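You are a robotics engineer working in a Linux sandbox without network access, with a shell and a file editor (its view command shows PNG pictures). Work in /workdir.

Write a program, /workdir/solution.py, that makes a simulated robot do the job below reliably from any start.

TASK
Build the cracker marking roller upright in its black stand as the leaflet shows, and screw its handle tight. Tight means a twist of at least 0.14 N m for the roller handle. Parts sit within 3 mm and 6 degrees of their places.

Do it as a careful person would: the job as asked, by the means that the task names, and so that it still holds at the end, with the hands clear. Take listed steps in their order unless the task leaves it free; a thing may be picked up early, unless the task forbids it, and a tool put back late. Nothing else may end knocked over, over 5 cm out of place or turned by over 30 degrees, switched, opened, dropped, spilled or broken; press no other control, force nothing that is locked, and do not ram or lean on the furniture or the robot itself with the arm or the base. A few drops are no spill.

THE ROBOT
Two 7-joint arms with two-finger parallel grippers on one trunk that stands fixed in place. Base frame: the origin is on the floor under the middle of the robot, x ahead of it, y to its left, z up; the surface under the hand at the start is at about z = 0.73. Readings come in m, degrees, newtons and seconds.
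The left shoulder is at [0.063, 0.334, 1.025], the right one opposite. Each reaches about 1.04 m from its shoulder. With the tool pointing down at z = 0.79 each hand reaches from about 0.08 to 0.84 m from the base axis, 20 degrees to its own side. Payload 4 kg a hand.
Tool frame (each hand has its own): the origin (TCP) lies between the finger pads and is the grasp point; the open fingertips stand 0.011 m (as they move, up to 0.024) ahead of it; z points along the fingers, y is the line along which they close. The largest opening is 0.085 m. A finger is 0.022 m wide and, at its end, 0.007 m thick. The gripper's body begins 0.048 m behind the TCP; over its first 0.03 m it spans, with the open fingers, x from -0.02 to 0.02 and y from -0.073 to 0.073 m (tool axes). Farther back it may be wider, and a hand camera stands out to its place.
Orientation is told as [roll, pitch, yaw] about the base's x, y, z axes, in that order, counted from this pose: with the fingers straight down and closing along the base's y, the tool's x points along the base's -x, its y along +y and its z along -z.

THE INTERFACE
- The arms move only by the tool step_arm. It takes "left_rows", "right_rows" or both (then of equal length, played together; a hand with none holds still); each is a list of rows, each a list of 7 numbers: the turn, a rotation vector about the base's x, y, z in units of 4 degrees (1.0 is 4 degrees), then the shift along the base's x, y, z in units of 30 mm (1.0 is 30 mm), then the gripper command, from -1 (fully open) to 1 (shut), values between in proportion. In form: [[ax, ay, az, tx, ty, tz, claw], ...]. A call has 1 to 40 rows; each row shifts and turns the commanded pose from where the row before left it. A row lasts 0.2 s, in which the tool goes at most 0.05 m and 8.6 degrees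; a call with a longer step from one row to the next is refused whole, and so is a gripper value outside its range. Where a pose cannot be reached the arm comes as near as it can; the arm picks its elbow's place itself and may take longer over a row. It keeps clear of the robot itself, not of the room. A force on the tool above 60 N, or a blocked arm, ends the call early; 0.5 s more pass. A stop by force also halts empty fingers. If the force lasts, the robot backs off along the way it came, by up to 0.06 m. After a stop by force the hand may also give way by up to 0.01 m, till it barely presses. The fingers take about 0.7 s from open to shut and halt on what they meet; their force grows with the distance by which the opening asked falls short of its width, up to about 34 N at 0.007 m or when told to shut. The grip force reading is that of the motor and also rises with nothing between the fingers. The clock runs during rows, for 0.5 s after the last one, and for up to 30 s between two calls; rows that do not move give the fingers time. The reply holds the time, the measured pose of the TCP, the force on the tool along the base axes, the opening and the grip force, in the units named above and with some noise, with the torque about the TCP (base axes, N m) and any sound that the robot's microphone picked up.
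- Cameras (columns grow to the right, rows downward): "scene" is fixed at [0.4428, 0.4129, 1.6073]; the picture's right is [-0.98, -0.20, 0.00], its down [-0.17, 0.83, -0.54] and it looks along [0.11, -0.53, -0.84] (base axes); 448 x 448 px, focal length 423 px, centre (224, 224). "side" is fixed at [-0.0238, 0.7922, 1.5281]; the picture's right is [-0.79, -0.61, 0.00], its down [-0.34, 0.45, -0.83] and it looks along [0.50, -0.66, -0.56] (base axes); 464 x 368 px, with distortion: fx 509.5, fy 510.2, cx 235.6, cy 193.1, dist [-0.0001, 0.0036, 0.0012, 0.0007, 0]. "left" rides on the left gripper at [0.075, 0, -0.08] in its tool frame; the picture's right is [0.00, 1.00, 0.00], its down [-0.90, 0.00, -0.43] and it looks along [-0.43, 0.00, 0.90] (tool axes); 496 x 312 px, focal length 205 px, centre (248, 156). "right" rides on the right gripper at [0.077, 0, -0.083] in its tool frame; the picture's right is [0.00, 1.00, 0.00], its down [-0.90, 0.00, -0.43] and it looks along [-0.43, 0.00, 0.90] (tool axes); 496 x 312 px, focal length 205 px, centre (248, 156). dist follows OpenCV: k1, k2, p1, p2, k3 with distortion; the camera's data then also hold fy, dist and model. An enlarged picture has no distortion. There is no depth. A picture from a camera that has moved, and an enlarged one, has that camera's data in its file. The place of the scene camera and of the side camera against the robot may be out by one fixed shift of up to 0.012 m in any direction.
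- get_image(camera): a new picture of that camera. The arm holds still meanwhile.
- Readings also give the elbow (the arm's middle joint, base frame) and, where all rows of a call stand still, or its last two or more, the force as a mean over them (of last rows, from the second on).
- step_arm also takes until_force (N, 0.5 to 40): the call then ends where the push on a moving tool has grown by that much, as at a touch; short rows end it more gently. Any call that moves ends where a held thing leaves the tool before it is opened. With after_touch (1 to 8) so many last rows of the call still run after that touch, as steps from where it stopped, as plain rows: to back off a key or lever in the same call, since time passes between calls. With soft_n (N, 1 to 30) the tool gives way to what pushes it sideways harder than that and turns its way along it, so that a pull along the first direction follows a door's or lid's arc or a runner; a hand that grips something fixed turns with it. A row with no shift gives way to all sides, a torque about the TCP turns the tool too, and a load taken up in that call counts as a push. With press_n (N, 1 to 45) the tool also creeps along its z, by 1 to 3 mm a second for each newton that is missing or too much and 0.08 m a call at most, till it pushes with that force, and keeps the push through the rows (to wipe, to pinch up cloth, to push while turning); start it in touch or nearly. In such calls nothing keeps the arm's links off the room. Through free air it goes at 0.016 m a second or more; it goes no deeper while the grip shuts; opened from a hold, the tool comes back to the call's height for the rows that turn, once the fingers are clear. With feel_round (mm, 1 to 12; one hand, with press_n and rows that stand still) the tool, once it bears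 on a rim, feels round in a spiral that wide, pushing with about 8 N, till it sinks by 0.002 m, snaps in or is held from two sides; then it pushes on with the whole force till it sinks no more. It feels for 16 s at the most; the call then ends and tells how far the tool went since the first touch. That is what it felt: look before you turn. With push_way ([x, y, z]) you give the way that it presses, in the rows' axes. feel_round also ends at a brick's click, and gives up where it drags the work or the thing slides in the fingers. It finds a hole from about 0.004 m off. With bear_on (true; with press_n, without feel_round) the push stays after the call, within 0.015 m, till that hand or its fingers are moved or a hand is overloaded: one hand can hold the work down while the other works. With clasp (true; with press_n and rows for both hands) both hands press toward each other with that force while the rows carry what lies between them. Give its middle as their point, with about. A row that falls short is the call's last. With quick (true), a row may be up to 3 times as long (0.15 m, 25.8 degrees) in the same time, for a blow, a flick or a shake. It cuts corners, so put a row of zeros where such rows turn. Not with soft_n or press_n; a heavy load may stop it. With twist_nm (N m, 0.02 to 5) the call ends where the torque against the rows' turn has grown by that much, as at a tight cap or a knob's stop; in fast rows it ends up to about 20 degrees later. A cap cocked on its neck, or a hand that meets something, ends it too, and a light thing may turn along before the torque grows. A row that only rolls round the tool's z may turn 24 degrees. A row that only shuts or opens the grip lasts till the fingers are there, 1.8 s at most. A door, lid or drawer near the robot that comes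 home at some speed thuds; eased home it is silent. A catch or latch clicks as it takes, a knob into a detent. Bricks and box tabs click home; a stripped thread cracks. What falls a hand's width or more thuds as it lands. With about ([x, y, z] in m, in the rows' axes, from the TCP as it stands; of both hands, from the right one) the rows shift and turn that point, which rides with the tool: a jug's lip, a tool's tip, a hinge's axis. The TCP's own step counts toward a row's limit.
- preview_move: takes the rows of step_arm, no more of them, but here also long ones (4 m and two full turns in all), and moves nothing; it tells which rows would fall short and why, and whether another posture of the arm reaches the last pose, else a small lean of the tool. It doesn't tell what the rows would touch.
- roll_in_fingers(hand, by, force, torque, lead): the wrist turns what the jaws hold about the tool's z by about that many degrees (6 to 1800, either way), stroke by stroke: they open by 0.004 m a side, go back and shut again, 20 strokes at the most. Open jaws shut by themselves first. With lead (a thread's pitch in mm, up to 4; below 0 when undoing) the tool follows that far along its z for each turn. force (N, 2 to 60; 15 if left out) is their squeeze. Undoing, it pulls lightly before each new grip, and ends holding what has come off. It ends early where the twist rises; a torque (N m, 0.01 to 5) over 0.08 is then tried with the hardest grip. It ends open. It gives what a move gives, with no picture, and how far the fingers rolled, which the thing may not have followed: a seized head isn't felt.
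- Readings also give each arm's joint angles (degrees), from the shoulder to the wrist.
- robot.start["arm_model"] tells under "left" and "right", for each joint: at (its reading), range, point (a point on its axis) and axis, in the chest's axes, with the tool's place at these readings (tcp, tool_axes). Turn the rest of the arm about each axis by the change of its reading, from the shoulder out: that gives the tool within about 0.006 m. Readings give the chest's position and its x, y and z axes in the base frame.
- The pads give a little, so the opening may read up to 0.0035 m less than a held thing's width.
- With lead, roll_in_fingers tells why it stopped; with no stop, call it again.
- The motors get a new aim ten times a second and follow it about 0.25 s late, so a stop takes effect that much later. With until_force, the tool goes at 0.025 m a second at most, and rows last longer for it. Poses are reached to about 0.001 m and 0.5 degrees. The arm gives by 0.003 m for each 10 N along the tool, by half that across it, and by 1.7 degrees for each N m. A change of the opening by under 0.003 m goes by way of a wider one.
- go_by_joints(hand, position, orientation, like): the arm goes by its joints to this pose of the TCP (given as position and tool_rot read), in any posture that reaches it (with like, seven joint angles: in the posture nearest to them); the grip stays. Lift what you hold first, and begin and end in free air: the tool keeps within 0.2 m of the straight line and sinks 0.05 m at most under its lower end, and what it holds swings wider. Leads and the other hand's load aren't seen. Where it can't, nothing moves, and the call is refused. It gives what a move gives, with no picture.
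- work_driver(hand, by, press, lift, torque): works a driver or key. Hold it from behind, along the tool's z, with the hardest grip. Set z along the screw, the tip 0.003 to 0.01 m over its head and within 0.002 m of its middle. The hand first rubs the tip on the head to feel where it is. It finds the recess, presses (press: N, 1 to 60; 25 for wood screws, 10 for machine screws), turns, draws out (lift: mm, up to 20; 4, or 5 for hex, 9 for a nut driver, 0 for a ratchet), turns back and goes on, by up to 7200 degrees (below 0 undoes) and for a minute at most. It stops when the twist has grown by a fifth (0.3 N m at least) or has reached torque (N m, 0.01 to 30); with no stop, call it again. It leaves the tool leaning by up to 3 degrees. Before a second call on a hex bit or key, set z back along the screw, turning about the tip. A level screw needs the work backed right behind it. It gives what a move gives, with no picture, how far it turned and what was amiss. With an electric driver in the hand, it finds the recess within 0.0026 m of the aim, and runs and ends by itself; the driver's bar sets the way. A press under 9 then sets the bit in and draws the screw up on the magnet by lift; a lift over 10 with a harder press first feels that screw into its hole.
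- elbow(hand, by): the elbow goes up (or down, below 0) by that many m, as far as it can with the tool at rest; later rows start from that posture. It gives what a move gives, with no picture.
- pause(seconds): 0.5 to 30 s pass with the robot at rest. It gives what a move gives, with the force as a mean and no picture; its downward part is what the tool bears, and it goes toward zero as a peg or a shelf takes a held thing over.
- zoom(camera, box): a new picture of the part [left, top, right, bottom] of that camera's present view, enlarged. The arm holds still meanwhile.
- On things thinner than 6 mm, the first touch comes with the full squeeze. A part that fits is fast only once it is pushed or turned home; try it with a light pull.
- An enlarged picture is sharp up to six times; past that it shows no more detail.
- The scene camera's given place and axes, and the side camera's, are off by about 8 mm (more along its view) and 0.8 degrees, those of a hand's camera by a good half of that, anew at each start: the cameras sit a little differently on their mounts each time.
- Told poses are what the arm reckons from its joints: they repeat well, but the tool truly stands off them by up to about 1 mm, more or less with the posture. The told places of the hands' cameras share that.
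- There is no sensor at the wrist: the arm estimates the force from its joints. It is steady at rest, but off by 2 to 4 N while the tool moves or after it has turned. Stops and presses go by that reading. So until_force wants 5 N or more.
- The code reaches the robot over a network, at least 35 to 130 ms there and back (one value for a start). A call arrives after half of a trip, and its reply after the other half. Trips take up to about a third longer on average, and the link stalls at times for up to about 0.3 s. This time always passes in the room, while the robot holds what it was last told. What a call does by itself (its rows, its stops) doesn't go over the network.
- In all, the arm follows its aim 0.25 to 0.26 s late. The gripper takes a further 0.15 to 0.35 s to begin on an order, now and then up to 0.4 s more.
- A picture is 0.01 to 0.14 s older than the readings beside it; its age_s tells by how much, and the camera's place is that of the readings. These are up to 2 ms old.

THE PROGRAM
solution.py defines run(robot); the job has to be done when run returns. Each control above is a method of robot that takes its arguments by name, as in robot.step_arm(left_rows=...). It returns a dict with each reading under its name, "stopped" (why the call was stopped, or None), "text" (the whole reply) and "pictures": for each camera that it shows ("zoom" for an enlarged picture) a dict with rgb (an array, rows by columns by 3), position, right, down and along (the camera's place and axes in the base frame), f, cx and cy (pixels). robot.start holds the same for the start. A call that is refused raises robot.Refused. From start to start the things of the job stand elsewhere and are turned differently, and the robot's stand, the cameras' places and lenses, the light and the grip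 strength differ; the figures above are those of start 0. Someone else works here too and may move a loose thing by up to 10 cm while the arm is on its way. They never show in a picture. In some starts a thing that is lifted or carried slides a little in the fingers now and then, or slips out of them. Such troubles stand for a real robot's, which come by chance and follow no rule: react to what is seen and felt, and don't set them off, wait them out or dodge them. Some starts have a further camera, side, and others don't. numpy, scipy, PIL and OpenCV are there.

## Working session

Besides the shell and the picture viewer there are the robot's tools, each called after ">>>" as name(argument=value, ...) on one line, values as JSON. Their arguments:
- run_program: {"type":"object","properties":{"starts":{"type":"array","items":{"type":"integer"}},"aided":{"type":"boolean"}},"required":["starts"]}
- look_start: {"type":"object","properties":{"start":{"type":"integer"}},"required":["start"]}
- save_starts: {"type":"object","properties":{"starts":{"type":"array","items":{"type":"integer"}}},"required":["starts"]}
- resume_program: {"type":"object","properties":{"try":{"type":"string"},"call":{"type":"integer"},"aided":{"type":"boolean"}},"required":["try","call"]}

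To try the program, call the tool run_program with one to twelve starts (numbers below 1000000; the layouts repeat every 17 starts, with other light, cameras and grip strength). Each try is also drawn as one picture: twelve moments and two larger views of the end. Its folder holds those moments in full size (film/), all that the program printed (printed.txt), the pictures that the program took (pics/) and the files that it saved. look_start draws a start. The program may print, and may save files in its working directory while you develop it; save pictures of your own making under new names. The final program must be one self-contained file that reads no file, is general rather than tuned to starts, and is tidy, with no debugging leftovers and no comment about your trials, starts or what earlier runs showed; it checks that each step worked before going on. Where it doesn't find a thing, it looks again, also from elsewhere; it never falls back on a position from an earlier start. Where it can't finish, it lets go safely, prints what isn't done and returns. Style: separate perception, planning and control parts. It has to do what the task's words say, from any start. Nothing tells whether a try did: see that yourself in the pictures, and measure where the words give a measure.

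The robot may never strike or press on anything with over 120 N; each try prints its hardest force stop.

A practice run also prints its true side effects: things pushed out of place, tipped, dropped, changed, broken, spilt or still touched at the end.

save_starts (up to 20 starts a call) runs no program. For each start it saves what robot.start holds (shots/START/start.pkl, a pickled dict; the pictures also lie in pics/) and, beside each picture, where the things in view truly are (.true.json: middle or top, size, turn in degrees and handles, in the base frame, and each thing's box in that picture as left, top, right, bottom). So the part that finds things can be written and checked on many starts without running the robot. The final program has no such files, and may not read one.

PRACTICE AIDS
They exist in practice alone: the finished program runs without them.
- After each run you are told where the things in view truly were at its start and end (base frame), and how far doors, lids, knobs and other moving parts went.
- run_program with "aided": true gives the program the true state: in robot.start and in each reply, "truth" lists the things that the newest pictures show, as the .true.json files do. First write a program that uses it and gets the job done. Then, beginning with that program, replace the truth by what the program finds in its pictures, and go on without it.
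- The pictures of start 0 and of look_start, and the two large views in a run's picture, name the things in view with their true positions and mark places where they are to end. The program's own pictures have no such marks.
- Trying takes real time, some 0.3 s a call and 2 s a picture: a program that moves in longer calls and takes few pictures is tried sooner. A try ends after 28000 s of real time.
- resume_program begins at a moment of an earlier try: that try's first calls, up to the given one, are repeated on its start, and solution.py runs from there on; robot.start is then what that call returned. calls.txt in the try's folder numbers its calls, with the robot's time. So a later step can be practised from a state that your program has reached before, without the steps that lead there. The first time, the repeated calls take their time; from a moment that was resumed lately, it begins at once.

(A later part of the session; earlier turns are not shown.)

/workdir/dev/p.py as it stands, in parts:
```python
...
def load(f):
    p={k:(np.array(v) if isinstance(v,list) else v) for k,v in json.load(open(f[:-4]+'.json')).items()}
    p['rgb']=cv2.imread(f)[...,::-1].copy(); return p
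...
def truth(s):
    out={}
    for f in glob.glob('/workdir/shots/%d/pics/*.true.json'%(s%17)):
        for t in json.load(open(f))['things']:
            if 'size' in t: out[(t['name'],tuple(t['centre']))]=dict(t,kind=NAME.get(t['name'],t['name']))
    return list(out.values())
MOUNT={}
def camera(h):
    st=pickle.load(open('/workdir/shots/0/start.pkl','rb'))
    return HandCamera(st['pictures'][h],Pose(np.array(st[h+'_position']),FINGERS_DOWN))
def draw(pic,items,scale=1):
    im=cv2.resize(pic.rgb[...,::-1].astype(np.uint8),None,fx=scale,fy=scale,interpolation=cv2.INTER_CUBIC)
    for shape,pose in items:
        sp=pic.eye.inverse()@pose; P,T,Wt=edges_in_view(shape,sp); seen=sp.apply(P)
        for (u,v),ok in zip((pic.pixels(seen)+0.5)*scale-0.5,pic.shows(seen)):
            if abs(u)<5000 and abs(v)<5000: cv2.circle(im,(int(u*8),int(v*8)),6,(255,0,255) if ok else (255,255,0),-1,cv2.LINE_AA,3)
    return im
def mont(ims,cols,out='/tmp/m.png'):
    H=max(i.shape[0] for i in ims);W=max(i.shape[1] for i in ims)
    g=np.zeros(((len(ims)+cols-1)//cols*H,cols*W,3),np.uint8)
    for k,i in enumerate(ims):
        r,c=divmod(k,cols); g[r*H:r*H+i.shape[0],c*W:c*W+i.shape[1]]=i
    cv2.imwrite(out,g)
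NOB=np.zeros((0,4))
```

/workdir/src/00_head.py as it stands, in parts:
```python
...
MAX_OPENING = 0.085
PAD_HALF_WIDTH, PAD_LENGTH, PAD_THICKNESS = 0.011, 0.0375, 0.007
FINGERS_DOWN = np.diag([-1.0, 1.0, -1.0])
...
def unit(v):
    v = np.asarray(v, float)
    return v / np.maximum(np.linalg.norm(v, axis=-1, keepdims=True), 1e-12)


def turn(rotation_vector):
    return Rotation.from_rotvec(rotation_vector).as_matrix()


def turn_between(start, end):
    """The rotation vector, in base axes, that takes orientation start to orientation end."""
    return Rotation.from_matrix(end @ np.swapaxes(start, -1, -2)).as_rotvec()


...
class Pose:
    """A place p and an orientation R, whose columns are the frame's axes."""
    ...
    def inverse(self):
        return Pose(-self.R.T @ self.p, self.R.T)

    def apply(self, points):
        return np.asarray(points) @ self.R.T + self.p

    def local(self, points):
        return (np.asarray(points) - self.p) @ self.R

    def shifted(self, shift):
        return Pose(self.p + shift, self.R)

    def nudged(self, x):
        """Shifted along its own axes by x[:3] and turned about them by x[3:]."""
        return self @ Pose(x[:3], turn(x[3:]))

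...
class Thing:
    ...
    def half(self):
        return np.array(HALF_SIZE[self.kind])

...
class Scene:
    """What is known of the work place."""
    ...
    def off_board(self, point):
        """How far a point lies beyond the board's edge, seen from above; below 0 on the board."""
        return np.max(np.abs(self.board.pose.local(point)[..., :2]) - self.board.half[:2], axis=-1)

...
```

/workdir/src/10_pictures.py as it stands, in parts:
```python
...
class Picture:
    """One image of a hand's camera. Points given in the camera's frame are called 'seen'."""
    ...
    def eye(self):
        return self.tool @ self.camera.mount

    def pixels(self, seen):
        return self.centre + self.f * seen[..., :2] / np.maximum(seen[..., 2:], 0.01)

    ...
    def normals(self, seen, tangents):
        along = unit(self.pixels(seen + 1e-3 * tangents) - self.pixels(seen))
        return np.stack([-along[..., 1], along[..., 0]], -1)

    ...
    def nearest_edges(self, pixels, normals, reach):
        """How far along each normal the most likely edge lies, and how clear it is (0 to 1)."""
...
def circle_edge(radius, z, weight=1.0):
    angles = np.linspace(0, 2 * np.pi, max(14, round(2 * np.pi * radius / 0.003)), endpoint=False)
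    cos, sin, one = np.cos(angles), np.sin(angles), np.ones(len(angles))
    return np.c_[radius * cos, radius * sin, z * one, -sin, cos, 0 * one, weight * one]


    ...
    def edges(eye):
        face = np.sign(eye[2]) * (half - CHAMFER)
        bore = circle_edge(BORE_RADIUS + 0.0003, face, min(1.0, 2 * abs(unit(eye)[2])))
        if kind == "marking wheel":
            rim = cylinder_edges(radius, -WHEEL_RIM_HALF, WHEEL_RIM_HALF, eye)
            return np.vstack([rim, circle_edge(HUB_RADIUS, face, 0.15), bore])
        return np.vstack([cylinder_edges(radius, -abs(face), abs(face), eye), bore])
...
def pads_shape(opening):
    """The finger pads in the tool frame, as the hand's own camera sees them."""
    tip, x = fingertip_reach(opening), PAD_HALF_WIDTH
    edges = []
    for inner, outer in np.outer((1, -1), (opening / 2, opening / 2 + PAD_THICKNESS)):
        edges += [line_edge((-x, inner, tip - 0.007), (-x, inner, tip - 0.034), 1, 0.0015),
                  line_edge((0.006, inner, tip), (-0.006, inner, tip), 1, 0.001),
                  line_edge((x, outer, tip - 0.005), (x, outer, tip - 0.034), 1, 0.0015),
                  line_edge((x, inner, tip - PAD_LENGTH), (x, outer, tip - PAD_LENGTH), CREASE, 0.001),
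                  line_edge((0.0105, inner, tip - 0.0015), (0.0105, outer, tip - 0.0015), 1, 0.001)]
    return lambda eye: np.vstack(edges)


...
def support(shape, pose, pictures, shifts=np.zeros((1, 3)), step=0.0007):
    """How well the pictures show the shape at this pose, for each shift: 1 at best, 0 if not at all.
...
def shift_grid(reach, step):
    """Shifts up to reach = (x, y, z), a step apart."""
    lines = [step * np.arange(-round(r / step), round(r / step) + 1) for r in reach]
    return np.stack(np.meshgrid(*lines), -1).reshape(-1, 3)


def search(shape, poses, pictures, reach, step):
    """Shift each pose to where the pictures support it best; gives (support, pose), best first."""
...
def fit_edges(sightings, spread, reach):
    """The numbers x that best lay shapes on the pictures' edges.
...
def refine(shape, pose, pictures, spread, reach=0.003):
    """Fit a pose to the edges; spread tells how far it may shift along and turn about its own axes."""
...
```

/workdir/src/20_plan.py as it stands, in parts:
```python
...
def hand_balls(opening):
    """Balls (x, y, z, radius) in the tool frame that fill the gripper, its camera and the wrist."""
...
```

>>> run_program(starts=[1,18,35])

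```text
start 1: the program ran to its end; ended at 168 s after 105 calls; force stops 0; side effects: none; picture: runs/016_start1/film.png
truly, at the start (base frame, m): roller stand middle [0.563, -0.112, 0.76], turned 99.0 degrees; roller axle middle [0.38, -0.12, 0.752], turned 99.0 degrees; guide ring middle [0.346, -0.386, 0.745], turned -71.0 degrees; short spacer middle [0.353, 0.027, 0.746], turned -141.0 degrees; marking wheel middle [0.431, 0.13, 0.746], turned 124.0 degrees; long spacer middle [0.525, -0.294, 0.751], turned 82.0 degrees; marking wheel middle [0.536, -0.368, 0.746], turned 142.0 degrees; long spacer middle [0.452, -0.058, 0.751], turned -114.0 degrees; marking wheel middle [0.53, 0.069, 0.746], turned 71.0 degrees; short spacer middle [0.54, -0.457, 0.746], turned -15.0 degrees; guide ring middle [0.624, 0.131, 0.745], turned -31.0 degrees; roller handle middle [0.386, -0.253, 0.77], turned -13.0 degrees; grey prep board middle [0.48, -0.11, 0.735], turned -90.0 degrees
truly, at the end (base frame, m): roller stand middle [0.563, -0.112, 0.76], turned 99.0 degrees; roller axle middle [0.38, -0.12, 0.752], turned 99.0 degrees; guide ring middle [0.346, -0.386, 0.745], turned -71.0 degrees; short spacer middle [0.353, 0.027, 0.746], turned -141.0 degrees; marking wheel middle [0.431, 0.13, 0.746], turned 124.0 degrees; long spacer middle [0.525, -0.294, 0.751], turned 82.0 degrees; marking wheel middle [0.494, -0.395, 0.746], turned 140.0 degrees; long spacer middle [0.452, -0.058, 0.751], turned -114.0 degrees; marking wheel middle [0.53, 0.069, 0.746], turned 71.0 degrees; short spacer middle [0.54, -0.457, 0.746], turned -15.0 degrees; guide ring middle [0.624, 0.131, 0.745], turned -31.0 degrees; roller handle middle [0.386, -0.253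, 0.77], turned -13.0 degrees; cream cloth middle [0.707, 0.4, 0.739], its own corners [[0.584, 0.305, 0.731], [0.591, 0.456, 0.731], [0.829, 0.501, 0.731], [0.828, 0.34, 0.731]], 43% lying open; grey prep board middle [0.48, -0.11, 0.735], turned -90.0 degrees; red cloth middle [0.69, -0.614, 0.735], its own corners [[0.825, -0.543, 0.731], [0.818, -0.689, 0.731], [0.567, -0.714, 0.731], [0.56, -0.578, 0.731]], 56% lying open
right 220 45 FAIL right 0
right 180 50 FAIL right 0
right 140 45 FAIL right 0
left 140 45 FAIL left 0

start 18: the program ran to its end; ended at 179 s after 110 calls; force stops 0; side effects: none; picture: runs/016_start18/film.png
truly, at the start (base frame, m): roller stand middle [0.563, -0.112, 0.76], turned 99.0 degrees; roller axle middle [0.38, -0.12, 0.752], turned 99.0 degrees; guide ring middle [0.346, -0.386, 0.745], turned -71.0 degrees; short spacer middle [0.353, 0.027, 0.746], turned -141.0 degrees; marking wheel middle [0.431, 0.13, 0.746], turned 124.0 degrees; long spacer middle [0.525, -0.294, 0.751], turned 82.0 degrees; marking wheel middle [0.536, -0.368, 0.746], turned 142.0 degrees; long spacer middle [0.452, -0.058, 0.751], turned -114.0 degrees; marking wheel middle [0.53, 0.069, 0.746], turned 71.0 degrees; short spacer middle [0.54, -0.457, 0.746], turned -15.0 degrees; guide ring middle [0.624, 0.131, 0.745], turned -31.0 degrees; roller handle middle [0.386, -0.253, 0.77], turned -13.0 degrees; spice jar middle [0.37, -0.573, 1.34], turned 168.0 degrees; spice jar middle [0.276, -0.569, 1.34], turned -167.0 degrees; red cloth middle [0.69, -0.614, 0.735], its own corners [[0.825, -0.543, 0.731], [0.818, -0.689, 0.731], [0.567, -0.714, 0.731], [0.56, -0.578, 0.731]], 56% lying open; grey prep board middle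 [0.48, -0.11, 0.735], turned -90.0 degrees
truly, at the end (base frame, m): roller stand middle [0.563, -0.112, 0.76], turned 99.0 degrees; roller axle middle [0.38, -0.12, 0.752], turned 99.0 degrees; guide ring middle [0.346, -0.386, 0.745], turned -71.0 degrees; short spacer middle [0.353, 0.027, 0.746], turned -141.0 degrees; marking wheel middle [0.431, 0.13, 0.746], turned 124.0 degrees; long spacer middle [0.525, -0.294, 0.751], turned 82.0 degrees; marking wheel middle [0.536, -0.368, 0.746], turned 142.0 degrees; long spacer middle [0.452, -0.058, 0.751], turned -114.0 degrees; marking wheel middle [0.53, 0.069, 0.746], turned 71.0 degrees; short spacer middle [0.54, -0.457, 0.746], turned -15.0 degrees; guide ring middle [0.624, 0.131, 0.745], turned -31.0 degrees; roller handle middle [0.386, -0.253, 0.77], turned -13.0 degrees; spice jar middle [0.37, -0.573, 1.34], turned 168.0 degrees; cream cloth middle [0.707, 0.4, 0.739], its own corners [[0.584, 0.305, 0.731], [0.591, 0.456, 0.731], [0.829, 0.501, 0.731], [0.828, 0.34, 0.731]], 43% lying open; grey prep board middle [0.48, -0.11, 0.735], turned -90.0 degrees; spice jar middle [0.276, -0.569, 1.34], turned -167.0 degrees
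right 220 45 FAIL right 0
right 180 50 FAIL right 0
right 140 45 FAIL right 0
left 140 45 FAIL left 0

start 35: the program ran to its end; ended at 164 s after 107 calls; force stops 0; side effects: none; picture: runs/016_start35/film.png
truly, at the start (base frame, m): roller stand middle [0.563, -0.112, 0.76], turned 99.0 degrees; roller axle middle [0.38, -0.12, 0.752], turned 99.0 degrees; guide ring middle [0.346, -0.386, 0.745], turned -71.0 degrees; short spacer middle [0.353, 0.027, 0.746], turned -141.0 degrees; marking wheel middle [0.431, 0.13, 0.746], turned 124.0 degrees; long spacer middle [0.525, -0.294, 0.751], turned 82.0 degrees; marking wheel middle [0.536, -0.368, 0.746], turned 142.0 degrees; long spacer middle [0.452, -0.058, 0.751], turned -114.0 degrees; marking wheel middle [0.53, 0.069, 0.746], turned 71.0 degrees; short spacer middle [0.54, -0.457, 0.746], turned -15.0 degrees; guide ring middle [0.624, 0.131, 0.745], turned -31.0 degrees; roller handle middle [0.386, -0.253, 0.77], turned -13.0 degrees; grey prep board middle [0.48, -0.11, 0.735], turned -90.0 degrees; red cloth middle [0.69, -0.614, 0.735], its own corners [[0.825, -0.543, 0.731], [0.818, -0.689, 0.731], [0.567, -0.714, 0.731], [0.56, -0.578, 0.731]], 56% lying open
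truly, at the end (base frame, m): roller stand middle [0.563, -0.112, 0.76], turned 99.0 degrees; roller axle middle [0.38, -0.12, 0.752], turned 99.0 degrees; guide ring middle [0.346, -0.386, 0.745], turned -71.0 degrees; short spacer middle [0.353, 0.027, 0.746], turned -141.0 degrees; marking wheel middle [0.431, 0.13, 0.746], turned 124.0 degrees; long spacer middle [0.525, -0.294, 0.751], turned 82.0 degrees; marking wheel middle [0.536, -0.368, 0.746], turned 142.0 degrees; long spacer middle [0.452, -0.058, 0.751], turned -114.0 degrees; marking wheel middle [0.53, 0.069, 0.746], turned 71.0 degrees; short spacer middle [0.54, -0.457, 0.746], turned -15.0 degrees; guide ring middle [0.624, 0.131, 0.745], turned -31.0 degrees; roller handle middle [0.386, -0.253, 0.77], turned -13.0 degrees; cream cloth middle [0.707, 0.4, 0.739], its own corners [[0.584, 0.305, 0.731], [0.591, 0.456, 0.731], [0.829, 0.501, 0.731], [0.828, 0.34, 0.731]], 43% lying open; grey prep board middle [0.48, -0.11, 0.735], turned -90.0 degrees; red cloth middle [0.69, -0.614, 0.735], its own corners [[0.825, -0.543, 0.731], [0.818, -0.689, 0.731], [0.567, -0.714, 0.731], [0.56, -0.578, 0.731]], 56% lying open
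right 220 45 FAIL right 0
right 180 50 FAIL right 0
right 140 45 FAIL right 0
left 140 45 FAIL left 0
```

```bash
cd /workdir; cat > /tmp/t2.py <<'E'
exec(open('/workdir/dev/p.py').read())
res=[]
for s in (1,18,35):
    d='runs/016_start%d/'%s; log=pickle.load(open(d+'log.pkl','rb')); fs=sorted(glob.glob(d+'pics/*zoom.png'))
    for h in HANDS:
        cam=camera(h); pics=[Picture(load(f),cam,hand_balls(0.085)) for f,l in zip(fs,log) if l[0]==h and l[1]=='mark']
        pads=[(Picture(load(f),cam,NOB),l[2]) for f,l in zip(fs,log) if l[0]==h and l[1]=='pads']
        C=[l[2] for l in log if l[0]==h and l[1]=='mark'][0]
        if (s,h)==(1,'right'): continue
        sh=SHAPES['marking wheel']
        from scipy.optimize import least_squares
        seen=[]
        for p in pics:
            sc,pose=search(sh,[Pose(C)],[p],(0.01,0.01,0.009),0.0015)[0]
            pose=refine(sh,pose,[p],[.003,.003,.005,0,0,0],0.0015); seen.append(p.eye.local(pose.p))
        def r(x):
            P=C+x[6:]; out=[]
            for p,sn in zip(pics,seen):
                e=(p.eye.nudged(x[:6])).local(P)-sn; u=unit(sn); out+=[*(e-0.6*u*(u@e))]
            return np.r_[out,x[8]*0.5]*1000
        o=least_squares(r,np.zeros(9),x_scale=0.001); x=o.x
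        print(s,h,len(pics),'dt',x[:3]*1000,'dr',np.degrees(x[3:6]),'P',x[6:]*1000,'rms',np.sqrt(np.mean(o.fun**2)))
        cam.mount=cam.told_mount.nudged(x[:6]); print('    mount',cam.mount.p, [w for _,w in pads])
        res.append((s,h,cam,pads))
pickle.dump(res,open('/tmp/cal.pkl','wb'))
mont([draw(p,[(pads_shape(w),p.tool)],1) for s,h,cam,pads in res[1:4] for p,w in pads],3)
E
python3 /tmp/t2.py
```

```text
1 left 10 dt [ 3.3896 -5.3092 -5.4698] dr [-0.0426  0.2567 -0.4057] P [0.0809 0.079  0.5156] rms 0.134115781620483
    mount [ 0.0829  0.0035 -0.0836] [0.0852, 0.0504, 0.0204]
18 left 10 dt [  4.1263   3.0557 -11.0707] dr [ 0.3526 -0.117  -0.4926] P [-0.4517 -0.3089  0.3107] rms 0.17838670864318013
    mount [ 0.0777  0.0042 -0.0923] [0.0853, 0.0505, 0.0203]
18 right 8 dt [4.3835 4.9113 1.6939] dr [ 0.1716 -0.3976 -0.2468] P [-1.0554 -0.2773  0.0825] rms 0.19301300499499263
    mount [ 0.0713  0.0057 -0.0835] [0.0853, 0.0505, 0.02]
35 left 10 dt [ 0.2799  1.5018 -1.1609] dr [-0.0763  0.376   0.4499] P [0.2474 1.3564 0.8335] rms 0.1877400077884382
    mount [ 0.0748  0.0004 -0.0827] [0.0852, 0.0504, 0.0204]
35 right 8 dt [ 1.1124  3.642  -2.322 ] dr [-0.2219  0.2852 -0.3218] P [-1.28    1.1714 -0.0348] rms 0.14842248198696373
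    mount [ 0.0742  0.0024 -0.0866] [0.0852, 0.0504, 0.0204]
```

View /tmp/m.png

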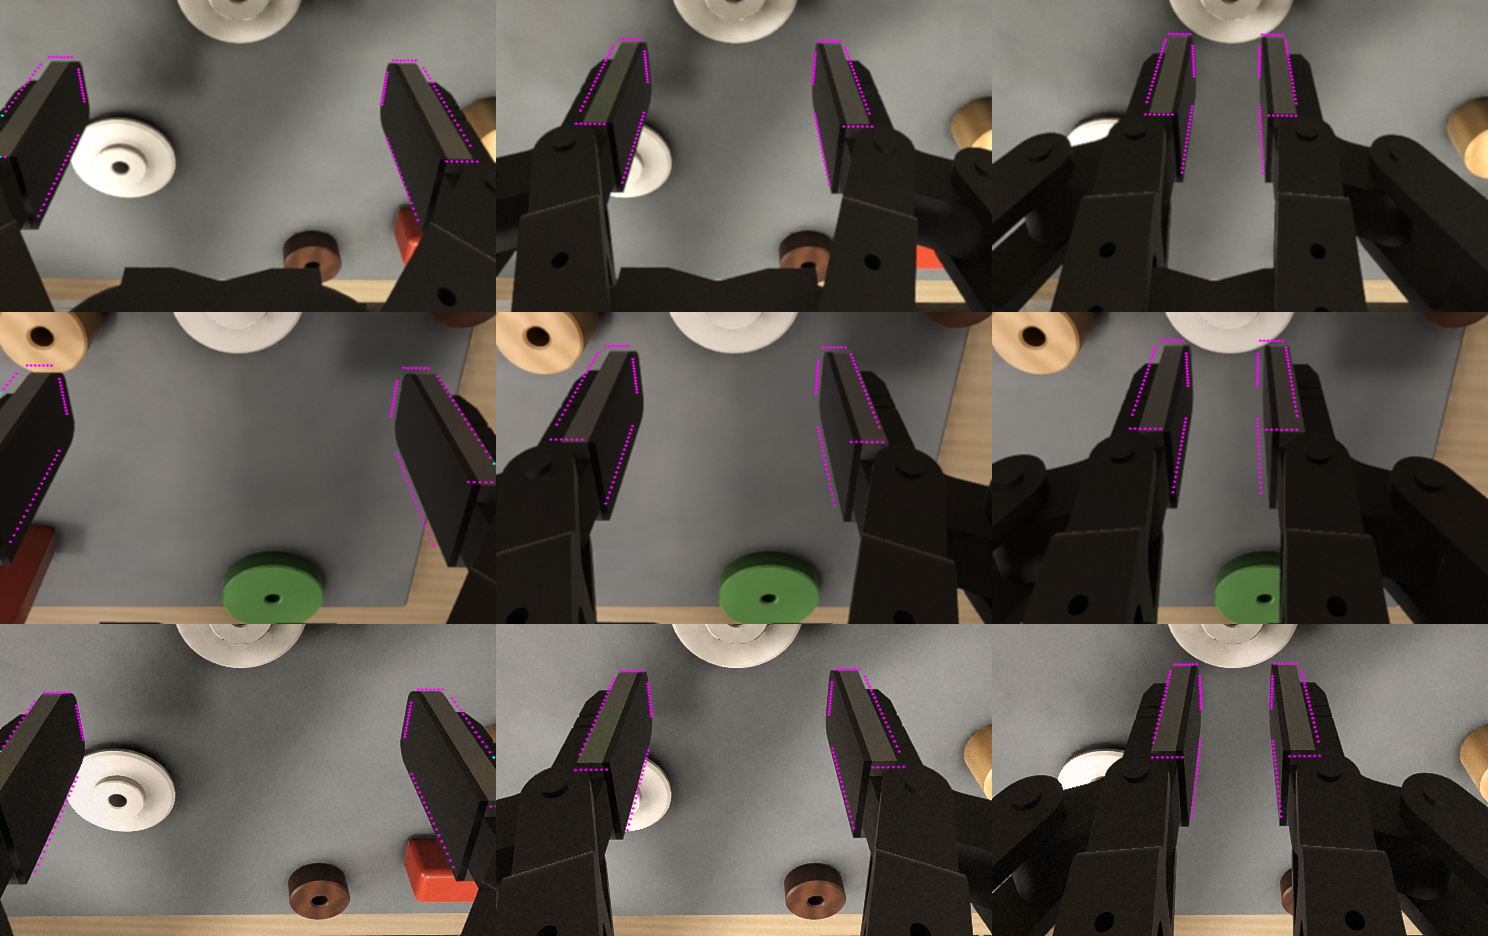

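>>> save_starts(starts=[18,35,17,19,21,22,24,26,29,30,31])

```text
shots/18: start.pkl, pics/000_scene.true.json, pics/000_right.true.json, pics/000_left.true.json, pics/000_side.true.json
shots/35: start.pkl, pics/000_scene.true.json, pics/000_right.true.json, pics/000_left.true.json, pics/000_side.true.json
shots/17: start.pkl, pics/000_scene.true.json, pics/000_right.true.json, pics/000_left.true.json, pics/000_side.true.json
shots/19: start.pkl, pics/000_scene.true.json, pics/000_right.true.json, pics/000_left.true.json, pics/000_side.true.json
shots/21: start.pkl, pics/000_scene.true.json, pics/000_right.true.json, pics/000_left.true.json, pics/000_side.true.json
shots/22: start.pkl, pics/000_scene.true.json, pics/000_right.true.json, pics/000_left.true.json, pics/000_side.true.json
shots/24: start.pkl, pics/000_scene.true.json, pics/000_right.true.json, pics/000_left.true.json, pics/000_side.true.json
shots/26: start.pkl, pics/000_scene.true.json, pics/000_right.true.json, pics/000_left.true.json, pics/000_side.true.json
shots/29: start.pkl, pics/000_scene.true.json, pics/000_right.true.json, pics/000_left.true.json, pics/000_side.true.json
shots/30: start.pkl, pics/000_scene.true.json, pics/000_right.true.json, pics/000_left.true.json, pics/000_side.true.json
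shots/31: start.pkl, pics/000_scene.true.json, pics/000_right.true.json, pics/000_left.true.json, pics/000_side.true.json
```

```bash
cd /workdir; python3 - <<'E'
s=open('dev/p.py').read()
s=s.replace("def camera(h):\n    st=pickle.load(open('/workdir/shots/0/start.pkl','rb'))","def camera(h,s):\n    st=pickle.load(open('/workdir/shots/%d/start.pkl'%s,'rb'))")
open('dev/p.py','w').write(s)
E
sed -i 's/camera(h);/camera(h,s);/; s/print(.    mount.,cam.mount.p, \[w for _,w in pads\])/print("    mount",cam.mount.p,"told",cam.told_mount.p)/' /tmp/t2.py; python3 /tmp/t2.py
cat > /tmp/t3.py <<'E'
exec(open('/workdir/dev/p.py').read())
res=pickle.load(open('/tmp/cal.pkl','rb'))
for s,h,cam,pads in res:
    for p,w in pads:
        sh=pads_shape(w); E=sh(None); out=[]
        sp=cam.mount.inverse()
        # per edge offset in mm along the normal
        n=len(E)//2; cuts=np.flatnonzero(np.linalg.norm(np.diff(E[:,:3],axis=0),axis=1)>0.002)+1
        for e in np.split(E,cuts):
            seen=sp.apply(e[:,:3]); px=p.pixels(seen); nn=p.normals(seen,e[:,3:6]@sp.R.T); o,c=p.nearest_edges(px,nn,3)
            out.append(np.median(o*seen[:,2]/p.f*1000))
        pose=refine(sh,p.tool,[p],[.003]*3+[0,0,0],0.001)
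        print(s,h,w,np.round(out,1),(p.tool.local(pose.p)*1000).round(1))
E
python3 /tmp/t3.py
```

```text
1 left 10 dt [ 3.3896 -5.3092 -5.4698] dr [-0.0426  0.2567 -0.4057] P [0.0809 0.079  0.5156] rms 0.1341157816204655
    mount [ 0.084   0.0035 -0.0864] told [ 0.0768  0.0001 -0.0838]
18 left 10 dt [  4.1262   3.0557 -11.0707] dr [ 0.3526 -0.117  -0.4926] P [-0.4517 -0.3089  0.3107] rms 0.17838670864315906
    mount [ 0.0782  0.004  -0.0942] told [ 0.0762 -0.0001 -0.0829]
18 right 8 dt [4.3835 4.9113 1.6939] dr [ 0.1716 -0.3976 -0.2468] P [-1.0554 -0.2773  0.0825] rms 0.19301300499497406
    mount [ 0.072   0.0031 -0.0839] told [ 0.0772 -0.0013 -0.0833]
35 left 10 dt [ 0.2799  1.5018 -1.1609] dr [-0.0763  0.376   0.4499] P [0.2474 1.3564 0.8335] rms 0.18774000778844444
    mount [ 0.076  -0.     -0.0855] told [ 0.0769 -0.0003 -0.0838]
35 right 8 dt [ 1.1124  3.642  -2.322 ] dr [-0.2219  0.2852 -0.3218] P [-1.28    1.1714 -0.0348] rms 0.14842248198696004
    mount [ 0.0761  0.0016 -0.0869] told [ 0.0784  0.0005 -0.0832]
1 left 0.0852 [-0.3 -0.4  0.2  0.4  1.  -0.1  0.3 -0.5 -0.9 -1.4] [-0.5  0.1 -1.1]
1 left 0.0504 [-0.2 -0.1  0.3  0.   0.9 -0.1 -0.1 -0.5 -0.2 -1.1] [-0.9  0.1 -0.4]
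1 left 0.0204 [-0.1 -0.1  0.4  0.1  1.  -0.2 -0.1 -0.5 -0.2 -1.2] [-1.6  0.   0.9]
18 left 0.0853 [ 0.  -0.1  0.7  0.4  1.2 -0.5 -0.1 -1.1 -0.7 -1.5] [-1.3  0.1 -0.1]
18 left 0.0505 [-0.   0.1  0.6  0.2  1.  -0.4 -0.3 -1.  -0.3 -1.2] [-1.6  0.1  0.9]
18 left 0.0203 [-0.2 -0.2  0.4  0.3  1.2 -0.2 -0.1 -0.6 -0.3 -0.6] [-1.7  0.1  1.4]
18 right 0.0853 [ 0.8  1.   1.1 -0.   0.7  0.9  1.   0.3 -0.1 -0.8] [-0.4 -1.  -0.3]
18 right 0.0505 [ 1.   1.2  1.3 -0.2  0.6  0.9  0.9  0.4  0.2 -0.5] [-0.8 -1.1  0.6]
18 right 0.02 [ 0.4 -0.3  1.2 -0.2  0.6  1.2  1.2  0.7  0.2 -0.5] [-0.4 -1.  -0.5]
35 left 0.0852 [ 0.2 -0.1  0.4  0.4  1.   1.2  1.1  0.7 -0.4 -0.6] [ 0.4 -0.7 -1.7]
35 left 0.0504 [ 0.5  0.4  0.7 -0.1  0.7  0.9  0.7  0.6  0.4 -0.4] [ 0.  -0.7 -1. ]
35 left 0.0204 [ 0.5  0.4  0.9 -0.2  0.8  0.8  0.6  0.5  0.3 -0.6] [-0.6 -0.7 -0.4]
35 right 0.0852 [-0.9 -0.4 -0.9 -1.  -0.4  0.7 -0.   0.7  0.1  0.4] [ 1.3  0.1 -0.7]
35 right 0.0504 [-0.5 -0.1 -0.4 -0.  -0.7  0.3 -0.3  0.3  0.   0.8] [0.9 0.1 0.1]
35 right 0.0204 [-0.2 -0.1 -0.  -0.2 -0.6  0.1 -0.3 -0.   0.2  0.7] [0.2 0.1 1.2]
```

```bash
cd /workdir; sed -i 's/0.011, 0.0375, 0.007$/0.011, 0.0375, 0.0065/' src/00_head.py; sed -i 's/(0.0105, inner, tip - 0.0015), (0.0105, outer, tip - 0.0015)/(0.0101, inner, tip - 0.0025), (0.0101, outer, tip - 0.0025)/; s/line_edge((0.006, inner, tip), (-0.006, inner, tip)/line_edge((0.005, inner, tip), (-0.005, inner, tip)/' src/10_pictures.py
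cat > /tmp/t3.py <<'E'
exec(open('/workdir/dev/p.py').read())
res=pickle.load(open('/tmp/cal.pkl','rb'))
for s,h,cam,pads in res:
    for p,w in pads:
        sh=pads_shape(w); E=sh(None); out=[]
        pose=refine(sh,p.tool,[p],[.003]*3+[0,0,0],0.0015)
        sp=p.eye.inverse()@pose
        n=len(E)//2; cuts=np.flatnonzero(np.linalg.norm(np.diff(E[:,:3],axis=0),axis=1)>0.002)+1
        for e in np.split(E,cuts):
            seen=sp.apply(e[:,:3]); px=p.pixels(seen); nn=p.normals(seen,e[:,3:6]@sp.R.T); o,c=p.nearest_edges(px,nn,3)
            out.append(np.median(o*seen[:,2]/p.f*1000))
        print(s,h,w,np.round(out,2),(p.tool.local(pose.p)*1000).round(1),support(sh,pose,[p]))
E
python3 /tmp/t3.py
```

```text
1 left 0.0852 [-0.04  0.04 -0.02 -0.12 -0.25 -0.02  0.16 -0.11 -0.4  -0.19] [ 0.1  0.2 -0.7] [0.9248]
1 left 0.0504 [-0.01  0.06 -0.01 -0.08 -0.12 -0.02  0.02  0.02 -0.13 -0.13] [ 0.   0.1 -0.2] [0.9105]
1 left 0.0204 [-0.    0.01  0.01 -0.06  0.02 -0.06 -0.02  0.07 -0.   -0.25] [ 0.2  0.1 -0.4] [0.8665]
18 left 0.0853 [-0.07  0.07 -0.02 -0.   -0.21  0.    0.12 -0.09 -0.29 -0.05] [-0.7  0.2  0.1] [0.9229]
18 left 0.0505 [-0.05  0.1  -0.02  0.07 -0.15  0.01 -0.01 -0.   -0.23 -0.01] [-0.8  0.2  0.7] [0.8808]
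18 left 0.0203 [ 0.01  0.03  0.07 -0.02  0.12 -0.03  0.02  0.01 -0.04  0.19] [ 0.   0.2 -0.5] [0.8209]
18 right 0.0853 [-0.01  0.07 -0.02  0.09 -0.13 -0.    0.09 -0.07  0.41  0.01] [ 0.1 -1.   0. ] [0.9368]
18 right 0.0505 [ 0.03  0.12 -0.04  0.11 -0.01 -0.01  0.03 -0.01 -0.18  0.13] [ 0.  -1.   0.5] [0.8816]
18 right 0.02 [-0.06 -0.03 -0.   -0.1   0.13  0.11  0.11 -0.04  0.08 -0.05] [ 1.1 -0.9 -1.1] [0.8976]
35 left 0.0852 [ 0.05 -0.22  0.04  0.11  0.13  0.09 -0.18  0.01 -0.06  0.2 ] [ 1.  -0.7 -1.3] [0.9331]
35 left 0.0504 [ 0.03 -0.16  0.02  0.05  0.17  0.06 -0.18  0.04  0.18  0.06] [ 0.9 -0.7 -0.6] [0.893]
35 left 0.0204 [ 0.03 -0.12 -0.   -0.09  0.2   0.   -0.17  0.07  0.19 -0.34] [ 1.  -0.6 -0.9] [0.867]
35 right 0.0852 [ 0.05 -0.07 -0.01  0.01  0.06  0.01 -0.05  0.05 -0.03  0.05] [ 1.8  0.1 -0.4] [0.9399]
35 right 0.0504 [ 0.04 -0.05 -0.01  0.07  0.07 -0.05 -0.09  0.08 -0.02  0.06] [1.7 0.1 0.3] [0.9016]
35 right 0.0204 [ 0.01 -0.04  0.01 -0.01  0.08 -0.06 -0.13  0.06  0.02  0.02] [1.7 0.1 0.2] [0.9236]
```

```bash
cd /workdir; cat > src/11_find.py <<'E'
# ======================================================================================
# Perception: finding the things
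# ======================================================================================

def upright(place, yaw=0.0):
    return Pose(np.array(place, float), turn(yaw * EZ))


def calibrate(camera, pad_pictures, opening, board=None, pictures=()):
    """Set a camera's true place by its hand's pads and, if given, by the board's edges.

    Gives how well the pads are seen.
    """
    pads = pads_shape(opening)
    if board is None:
        tool = pad_pictures[0].tool
        _, found = search(pads, [tool], pad_pictures[:1], (0.014, 0.012, 0.016), 0.002)[0]
        camera.mount = camera.mount.shifted(-tool.local(found.p))

    def sightings(x):
        from_tool = camera.mount.nudged(x[:6]).inverse()
        seen = [(picture, pads, from_tool) for picture in pad_pictures]
        return seen + [(picture, board_shape, from_tool @ picture.tool.inverse() @ board.nudged(x[6:]))
                       for picture in pictures]

    spread = [0.003] * 3 + [0.5 * DEG] * 3 + [0.005, 0.005, 0.0003, 0, 0, 1 * DEG]
    camera.mount = camera.mount.nudged(fit_edges(sightings, spread, 0.003)[:6])
    return max(support(pads, picture.tool, [picture])[0] for picture in pad_pictures)


def best_fit(shape, guesses, pictures, reach, step, spread, keep=3):
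    """Search about each guess, refine the few best, and give (support, pose) of the very best."""
    fits = []
    for _, pose in search(shape, guesses, pictures, reach, step)[:keep]:
        pose = refine(shape, pose, pictures, spread, max(step, 0.002))
        fits.append((support(shape, pose, pictures)[0], pose))
    return max(fits, key=lambda entry: entry[0])


def find_board(pictures):
    """The board on the table, or None."""
    guesses = [upright((0.5, -0.08, BOARD_Z - HALF_SIZE["board"][2]), yaw * DEG) for yaw in range(-12, 13, 2)]
    score, pose = best_fit(board_shape, guesses, pictures, (0.2, 0.22, 0), 0.012, (0.01, 0.01, 0, 0, 0, 2 * DEG))
    return score,pose


def balance_white(camera, board, pictures):
    """Take the board's colour for neutral grey."""
    points = board.pose.apply(shift_grid((0.14, 0.34, 0), 0.02) + board.half[2] * EZ)
    camera.white = np.zeros(3, np.float32)
    colours = np.vstack([values[shown] for values, shown in (picture.colours(points) for picture in pictures)])
    _, red, blue = np.median(colours, 0)
    camera.white = np.array([red, 0, blue], np.float32)
E
cat > /tmp/t4.py <<'E'
exec(open('/workdir/dev/p.py').read())
out={}
for s in (17,19,21,22,24,26,29,30,31):
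    fs=sorted(glob.glob('runs/011_start%d/pics/*zoom.png'%s)); T=truth(s); t=time.time()
    cams={h:camera(h,s) for h in HANDS}; P={}; F={}
    for h,k in (('right',0),('left',3)):
        F[h]=[Picture(load(fs[k+2]),cams[h],NOB)]
        a=calibrate(cams[h],F[h],0.085)
        P[h]=[Picture(load(f),cams[h],hand_balls(0.085)) for f in fs[k:k+2]]
        print(s,h,'pads %.2f'%a,cams[h].told_mount.local(cams[h].mount.p)*1000)
    pics=P['left']+P['right']
    sc,b=find_board(pics); tb=[x for x in T if x['kind']=='board'][0]
    for h in HANDS:
        a=calibrate(cams[h],F[h],0.085,b,P[h]); 
        bb=refine(board_shape,b,P[h],(0.01, 0.01, 0, 0, 0, 2 * DEG))
        print('   ',h,'%.2f'%a,cams[h].told_mount.local(cams[h].mount.p)*1000,np.degrees(turn_between(cams[h].told_mount.R,cams[h].mount.R)),(bb.p-tb['centre'])*1000,support(board_shape,bb,P[h]))
    b=Thing('board',refine(board_shape,b,pics,(0.01, 0.01, 0, 0, 0, 2 * DEG)))
    print('    board %.2f'%sc,(b.pose.p-tb['centre'])*1000,np.degrees(turn_between(np.eye(3),b.pose.R))[2],tb['yaw'],'t %.1f'%(time.time()-t))
    for h in HANDS: balance_white(cams[h],b,P[h])
    out[s]=(b,pics)
pickle.dump(out,open('/tmp/sv.pkl','wb'))
E
python3 /tmp/t4.py
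```

```text
17 right pads 0.57 [ 0.4585 -0.7903  7.229 ]
17 left pads 0.79 [-3.879   0.2811  2.2841]
    left 0.79 [-4.5692  1.4482  1.7888] [-0.4811  0.476  -0.3093] [-0.4119 -1.7886  0.    ] [0.8136]
    right 0.58 [ 0.5338 -0.6006  7.1993] [-0.0902 -0.0509 -0.1189] [ 2.5573 -0.5301  0.    ] [0.8514]
    board 0.60 [ 1.3762 -1.9817  0.    ] 0.24328124497200088 -90.0 t 1.6
19 right pads 0.82 [-4.4474  2.9725 -6.3784]
19 left pads 0.89 [ 1.7296 -0.8519  2.7546]
    left 0.89 [ 1.7754 -0.6883  2.6933] [0.0506 0.1105 0.1457] [-0.4626 -2.7172  0.    ] [0.6721]
    right 0.82 [-5.3836  3.0611 -6.3062] [-0.6306  0.0673 -0.1634] [1.5882 0.5525 0.    ] [0.645]
    board 0.49 [ 0.3603 -2.5136  0.    ] -0.3022449035561087 -90.0 t 1.5
21 right pads 0.72 [1.7732 2.7775 1.6321]
21 left pads 0.81 [-3.2781  0.3369 -2.4541]
    left 0.81 [-3.1938  0.411  -2.5422] [-0.2807 -0.1798  0.2765] [-1.9195 -2.4847  0.    ] [0.7451]
    right 0.71 [1.3007 3.1194 1.4769] [-0.1873  0.1894 -0.0935] [0.5123 0.8975 0.    ] [0.711]
    board 0.67 [-0.9612 -2.1997  0.    ] 0.19475168707630156 -90.0 t 1.5
22 right pads 0.53 [ 6.3491 -9.7169 -8.3066]
22 left pads 0.82 [ 4.1087 -3.4435  5.853 ]
    left 0.81 [ 4.2227 -2.0349  5.2086] [ 0.2231  0.7932 -0.0123] [ 7.3052 -2.2708  0.    ] [0.6247]
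    right 0.54 [  5.8599 -10.0023  -8.0866] [-0.0183 -0.0376 -0.385 ] [ 6.7662 -1.9496  0.    ] [0.7095]
    board 0.53 [ 6.7686 -2.0728  0.    ] -0.04707785360482946 -90.0 t 1.5
24 right pads 0.66 [ 0.3508 -0.4984 -1.2306]
24 left pads 0.77 [-2.1504 -4.7736 -1.974 ]
    left 0.77 [-2.5914 -4.6037 -2.0197] [-0.4513  0.0283  0.1225] [ 0.4486 -1.5105  0.    ] [0.6919]
    right 0.66 [-0.0945 -0.5971 -1.218 ] [-0.1647 -0.0042 -0.2202] [ 2.1588 -0.8513  0.    ] [0.6515]
    board 0.60 [ 1.1564 -1.2434  0.    ] -0.5408334045281928 -91.0 t 1.5
26 right pads 0.68 [-2.0581  2.2151 -1.2831]
26 left pads 0.79 [-3.9537 -1.7663  0.0779]
    left 0.79 [-3.8206 -2.1591  0.196 ] [-0.4512 -0.4105  0.4143] [-2.2139 -2.147   0.    ] [0.688]
    right 0.68 [-2.2798  2.4513 -1.3753] [-0.0298  0.2356 -0.0158] [-3.7614  2.6381  0.    ] [0.7375]
    board 0.60 [-3.1137 -0.0191  0.    ] -0.7521681893500572 -91.0 t 1.5
29 right pads 0.84 [-3.1786 -2.1985 -0.9699]
29 left pads 0.87 [ 2.7908  2.5622 -7.2426]
    left 0.88 [ 1.8667  2.3771 -7.2342] [-0.6809 -0.2755 -0.083 ] [1.4581 0.9924 0.    ] [0.5999]
    right 0.84 [-3.4657 -2.5574 -0.7747] [-0.2455 -0.2193  0.0356] [ 1.8521 -1.0729  0.    ] [0.7278]
    board 0.57 [ 1.6946 -0.3514  0.    ] 0.14700722057183807 -90.0 t 1.6
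30 right pads 0.66 [ 1.8206 -0.3674  5.4444]
30 left pads 0.82 [-0.1784 -2.3569  1.5513]
    left 0.82 [-0.2905 -2.3202  1.5147] [-0.165   0.068   0.2887] [-2.9459  0.0335  0.    ] [0.6723]
    right 0.65 [ 1.2081 -0.434   5.4219] [-0.4981  0.0423  0.1673] [-2.7621  4.0365  0.    ] [0.7804]
    board 0.61 [-2.7963  3.9948  0.    ] 0.06620472483602076 -90.0 t 1.5
31 right pads 0.71 [ 1.5382 -0.531  -8.5655]
31 left pads 0.80 [-0.277   0.4559 -3.651 ]
    left 0.80 [-0.7085  0.2821 -3.5758] [ 0.1304 -0.2224 -0.3236] [ 0.9731 -0.47    0.    ] [0.6256]
    right 0.70 [ 1.2388 -0.3375 -8.6442] [-0.2023  0.1438 -0.0776] [2.5006 1.7743 0.    ] [0.6419]
    board 0.57 [1.4488 0.3043 0.    ] -0.763930743576058 -91.0 t 1.5
```

```bash
cd /workdir; python3 - <<'E'
s=open('dev/p.py').read()
s=s.replace("for f in glob.glob('/workdir/shots/%d/pics/*.true.json'%(s%17)):","for f in glob.glob('/workdir/shots/%d/pics/*.true.json'%(s if os.path.exists('/workdir/shots/%d'%s) else s%17)):")
open('dev/p.py','w').write(s)
E
cat > /tmp/t5.py <<'E'
exec(open('/workdir/dev/p.py').read())
sv=pickle.load(open('/tmp/sv.pkl','rb'))
for s in sv:
    print(s,[(x['centre'],x['yaw']) for x in truth(s) if x['kind'] in('board','stand')],[(x['centre'],x['yaw']) for x in truth(s%17) if x['kind'] in('board','stand')],sv[s][0].pose.p)
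b,pics=sv[22]
mont([draw(p,[(board_shape,b.pose)],1.4) for p in pics],2)
E
python3 /tmp/t5.py
```

```text
17 [([0.656, -0.075, 0.76], -19.0), ([0.58, -0.06, 0.735], -90.0)] [([0.656, -0.075, 0.76], -19.0), ([0.58, -0.06, 0.735], -90.0)] [ 0.5814 -0.062   0.735 ]
19 [([0.464, 0.01, 0.76], -91.0), ([0.478, -0.059, 0.735], -90.0)] [([0.464, 0.01, 0.76], -91.0), ([0.478, -0.059, 0.735], -90.0)] [ 0.4784 -0.0615  0.735 ]
21 [([0.548, -0.087, 0.76], 71.0), ([0.53, -0.11, 0.735], -90.0)] [([0.548, -0.087, 0.76], 71.0), ([0.53, -0.11, 0.735], -90.0)] [ 0.529  -0.1122  0.735 ]
22 [([0.686, 0.038, 0.76], 75.0), ([0.582, -0.048, 0.735], -90.0)] [([0.686, 0.038, 0.76], 75.0), ([0.582, -0.048, 0.735], -90.0)] [ 0.5888 -0.0501  0.735 ]
24 [([0.682, -0.301, 0.76], 3.0), ([0.571, -0.065, 0.735], -91.0)] [([0.682, -0.301, 0.76], 3.0), ([0.571, -0.065, 0.735], -91.0)] [ 0.5722 -0.0662  0.735 ]
26 [([0.509, -0.208, 0.76], -42.0), ([0.478, -0.175, 0.735], -91.0)] [([0.508, -0.208, 0.76], -42.0), ([0.478, -0.175, 0.735], -91.0)] [ 0.4749 -0.175   0.735 ]
29 [([0.489, -0.095, 0.76], 5.0), ([0.48, -0.06, 0.735], -90.0)] [([0.489, -0.095, 0.76], 5.0), ([0.48, -0.06, 0.735], -90.0)] [ 0.4817 -0.0604  0.735 ]
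30 [([0.546, -0.11, 0.76], 119.0), ([0.53, -0.16, 0.735], -90.0)] [([0.546, -0.11, 0.76], 119.0), ([0.53, -0.16, 0.735], -90.0)] [ 0.5272 -0.156   0.735 ]
31 [([0.513, -0.012, 0.76], -88.0), ([0.383, -0.115, 0.735], -91.0)] [([0.513, -0.013, 0.76], -88.0), ([0.383, -0.115, 0.735], -91.0)] [ 0.3844 -0.1147  0.735 ]
```

View /tmp/m.png

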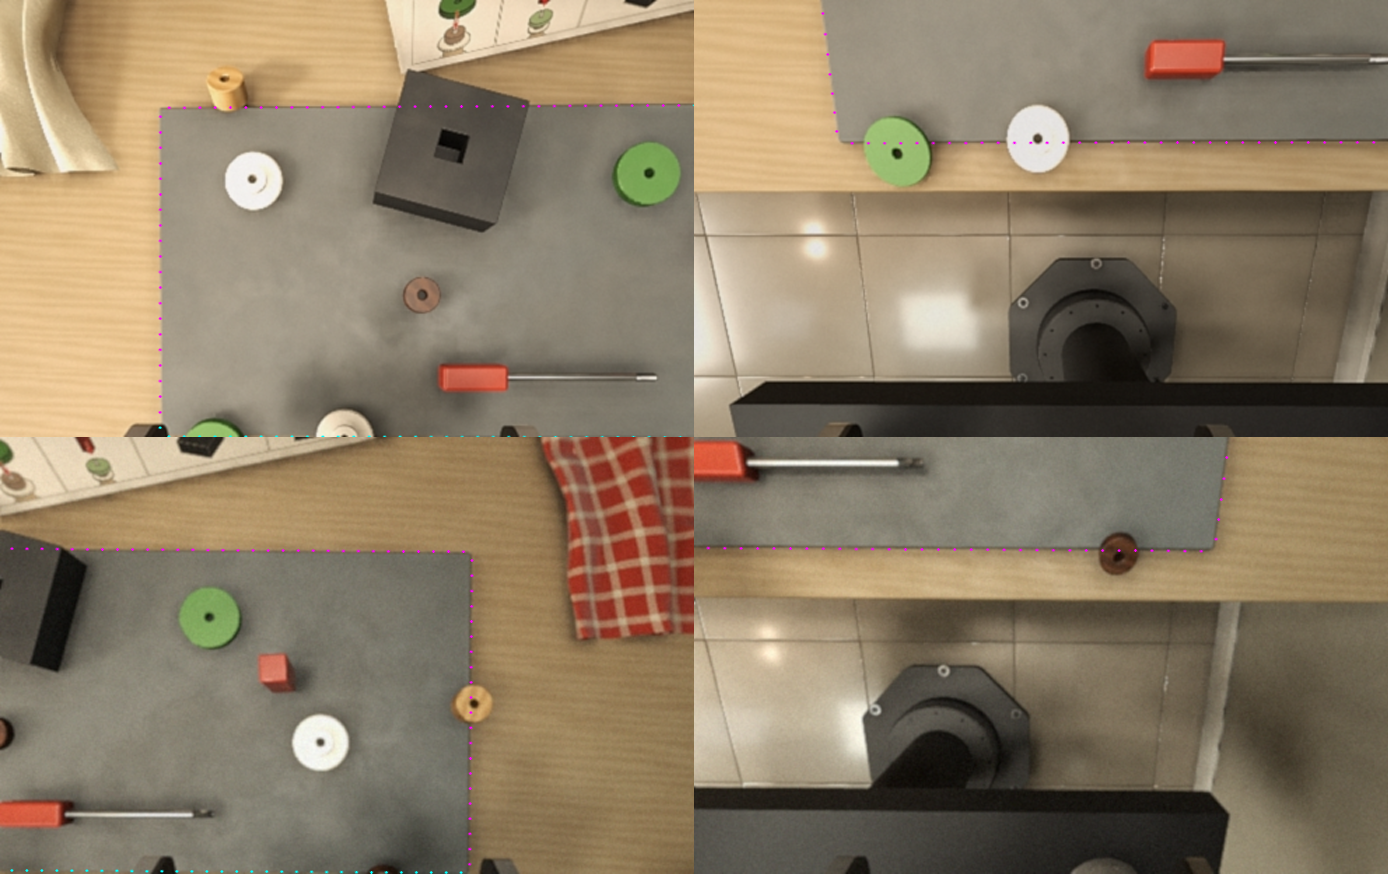

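```bash
cd /workdir; cat > /tmp/t6.py <<'E'
exec(open('/workdir/dev/p.py').read())
sv=pickle.load(open('/tmp/sv.pkl','rb'))
from collections import defaultdict
st=defaultdict(list)
for s,(b,pics) in sv.items():
    for p in pics:
        c,ok=p.colours(b.pose.apply(shift_grid((0.14,0.34,0),0.02)+0.005*EZ))
        if ok.sum()<20: continue
        L=np.median(c[ok,0]); st['board lo'].append(np.percentile(c[ok],10,0)-[L,0,0]); st['board hi'].append(np.percentile(c[ok],90,0)-[L,0,0])
        pts=b.pose.apply(shift_grid((0.19,0.39,0),0.01)); pts=pts[Scene(board=b).off_board(pts)>0.01]
        c,ok=p.colours(pts); st['table'].append(np.median(c[ok],0)-[L,0,0])
        for t in truth(s):
            k=t['kind']; C=np.array(t['centre'])
            if k in DISCS:
                pose=search(SHAPES[k],[Pose(C)],[p],(0.008,0.008,0),0.002)[0][1]
                pts=pose.apply(circle_edge(0.011,HALF_SIZE[k][2])[:,:3]); c,ok=p.colours(pts)
                if ok.all():
                    st[k].append(np.median(c,0)-[L,0,0])
                    if t['tilt']==0: st[k+' hole'].append(p.colours(pose.apply([[0,0,HALF_SIZE[k][2]]]))[0][0]-np.median(c,0))
            elif k in('handle','stand','axle'):
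                top=t['foot_top_z'][1]; pts=np.r_[C[:2],top]+(circle_edge(0.035,0)[:,:3] if k=='stand' else circle_edge(0.005,0)[:,:3])+(0.07*EY if k=='axle' else 0)
                c,ok=p.colours(pts)
                if ok.all(): st[k].append(np.median(c,0)-[L,0,0])
np.set_printoptions(precision=2)
for k in sorted(st):
    v=np.array(st[k]); print('%-20s'%k,len(v),'min',v.min(0),'p10',np.percentile(v,10,0),'med',np.median(v,0),'p90',np.percentile(v,90,0),'max',v.max(0))
E
python3 /tmp/t6.py
```

```text
axle                 23 min [-0.43  0.45 -0.24] p10 [-0.21  0.54 -0.23] med [-0.06  0.7  -0.17] p90 [ 0.07  0.83 -0.11] max [ 0.15  0.92 -0.09]
board hi             36 min [0.04 0.01 0.01] p10 [0.06 0.01 0.01] med [0.1  0.02 0.01] p90 [0.17 0.03 0.02] max [0.27 0.04 0.03]
board lo             36 min [-0.63 -0.03 -0.05] p10 [-0.44 -0.02 -0.03] med [-0.31 -0.01 -0.02] p90 [-0.19 -0.01 -0.01] max [-0.11 -0.01 -0.01]
guide ring           25 min [-0.34 -0.38 -0.57] p10 [-0.06 -0.35 -0.52] med [ 0.1  -0.27 -0.42] p90 [ 0.19 -0.2  -0.32] max [ 0.21 -0.18 -0.31]
guide ring hole      23 min [-1.79 -0.12 -0.26] p10 [-1.35 -0.02 -0.01] med [-0.83  0.18  0.29] p90 [-0.63  0.25  0.41] max [-0.57  0.28  0.47]
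handle               12 min [-0.43  0.24 -0.29] p10 [-0.36  0.46 -0.28] med [-0.21  0.84 -0.24] p90 [ 0.26  0.97 -0.07] max [ 0.32  0.99 -0.04]
long spacer          25 min [ 0.06  0.08 -0.43] p10 [ 0.15  0.14 -0.4 ] med [ 0.27  0.19 -0.35] p90 [ 0.42  0.25 -0.27] max [ 0.44  0.27 -0.2 ]
long spacer hole     11 min [-2.05 -0.13 -0.49] p10 [-1.99 -0.04 -0.36] med [-1.43  0.17 -0.17] p90 [-1.3   0.34  0.17] max [-1.3   0.36  0.27]
marking wheel        35 min [ 0.43 -0.11 -0.04] p10 [ 0.46 -0.04 -0.02] med [ 0.68 -0.02  0.03] p90 [0.79 0.04 0.08] max [0.91 0.04 0.1 ]
marking wheel hole   30 min [-1.9  -0.02 -0.25] p10 [-1.54  0.02 -0.2 ] med [-1.23  0.06 -0.09] p90 [-0.9   0.13 -0.01] max [-0.66  0.18  0.03]
short spacer         25 min [-0.99  0.19 -0.29] p10 [-0.76  0.22 -0.25] med [-0.37  0.27 -0.14] p90 [-0.18  0.36 -0.12] max [-0.07  0.42 -0.08]
short spacer hole    20 min [-1.91 -0.27  0.04] p10 [-1.84 -0.25  0.07] med [-0.83 -0.17  0.13] p90 [-0.39  0.02  0.15] max [-0.27  0.06  0.16]
stand                14 min [-0.45  0.01 -0.02] p10 [-0.43  0.01 -0.01] med [-0.32  0.03 -0.  ] p90 [-0.12  0.03  0.01] max [-0.1   0.03  0.02]
table                36 min [ 0.02  0.1  -0.24] p10 [ 0.07  0.11 -0.23] med [ 0.18  0.13 -0.2 ] p90 [ 0.27  0.16 -0.17] max [ 0.34  0.18 -0.16]
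```

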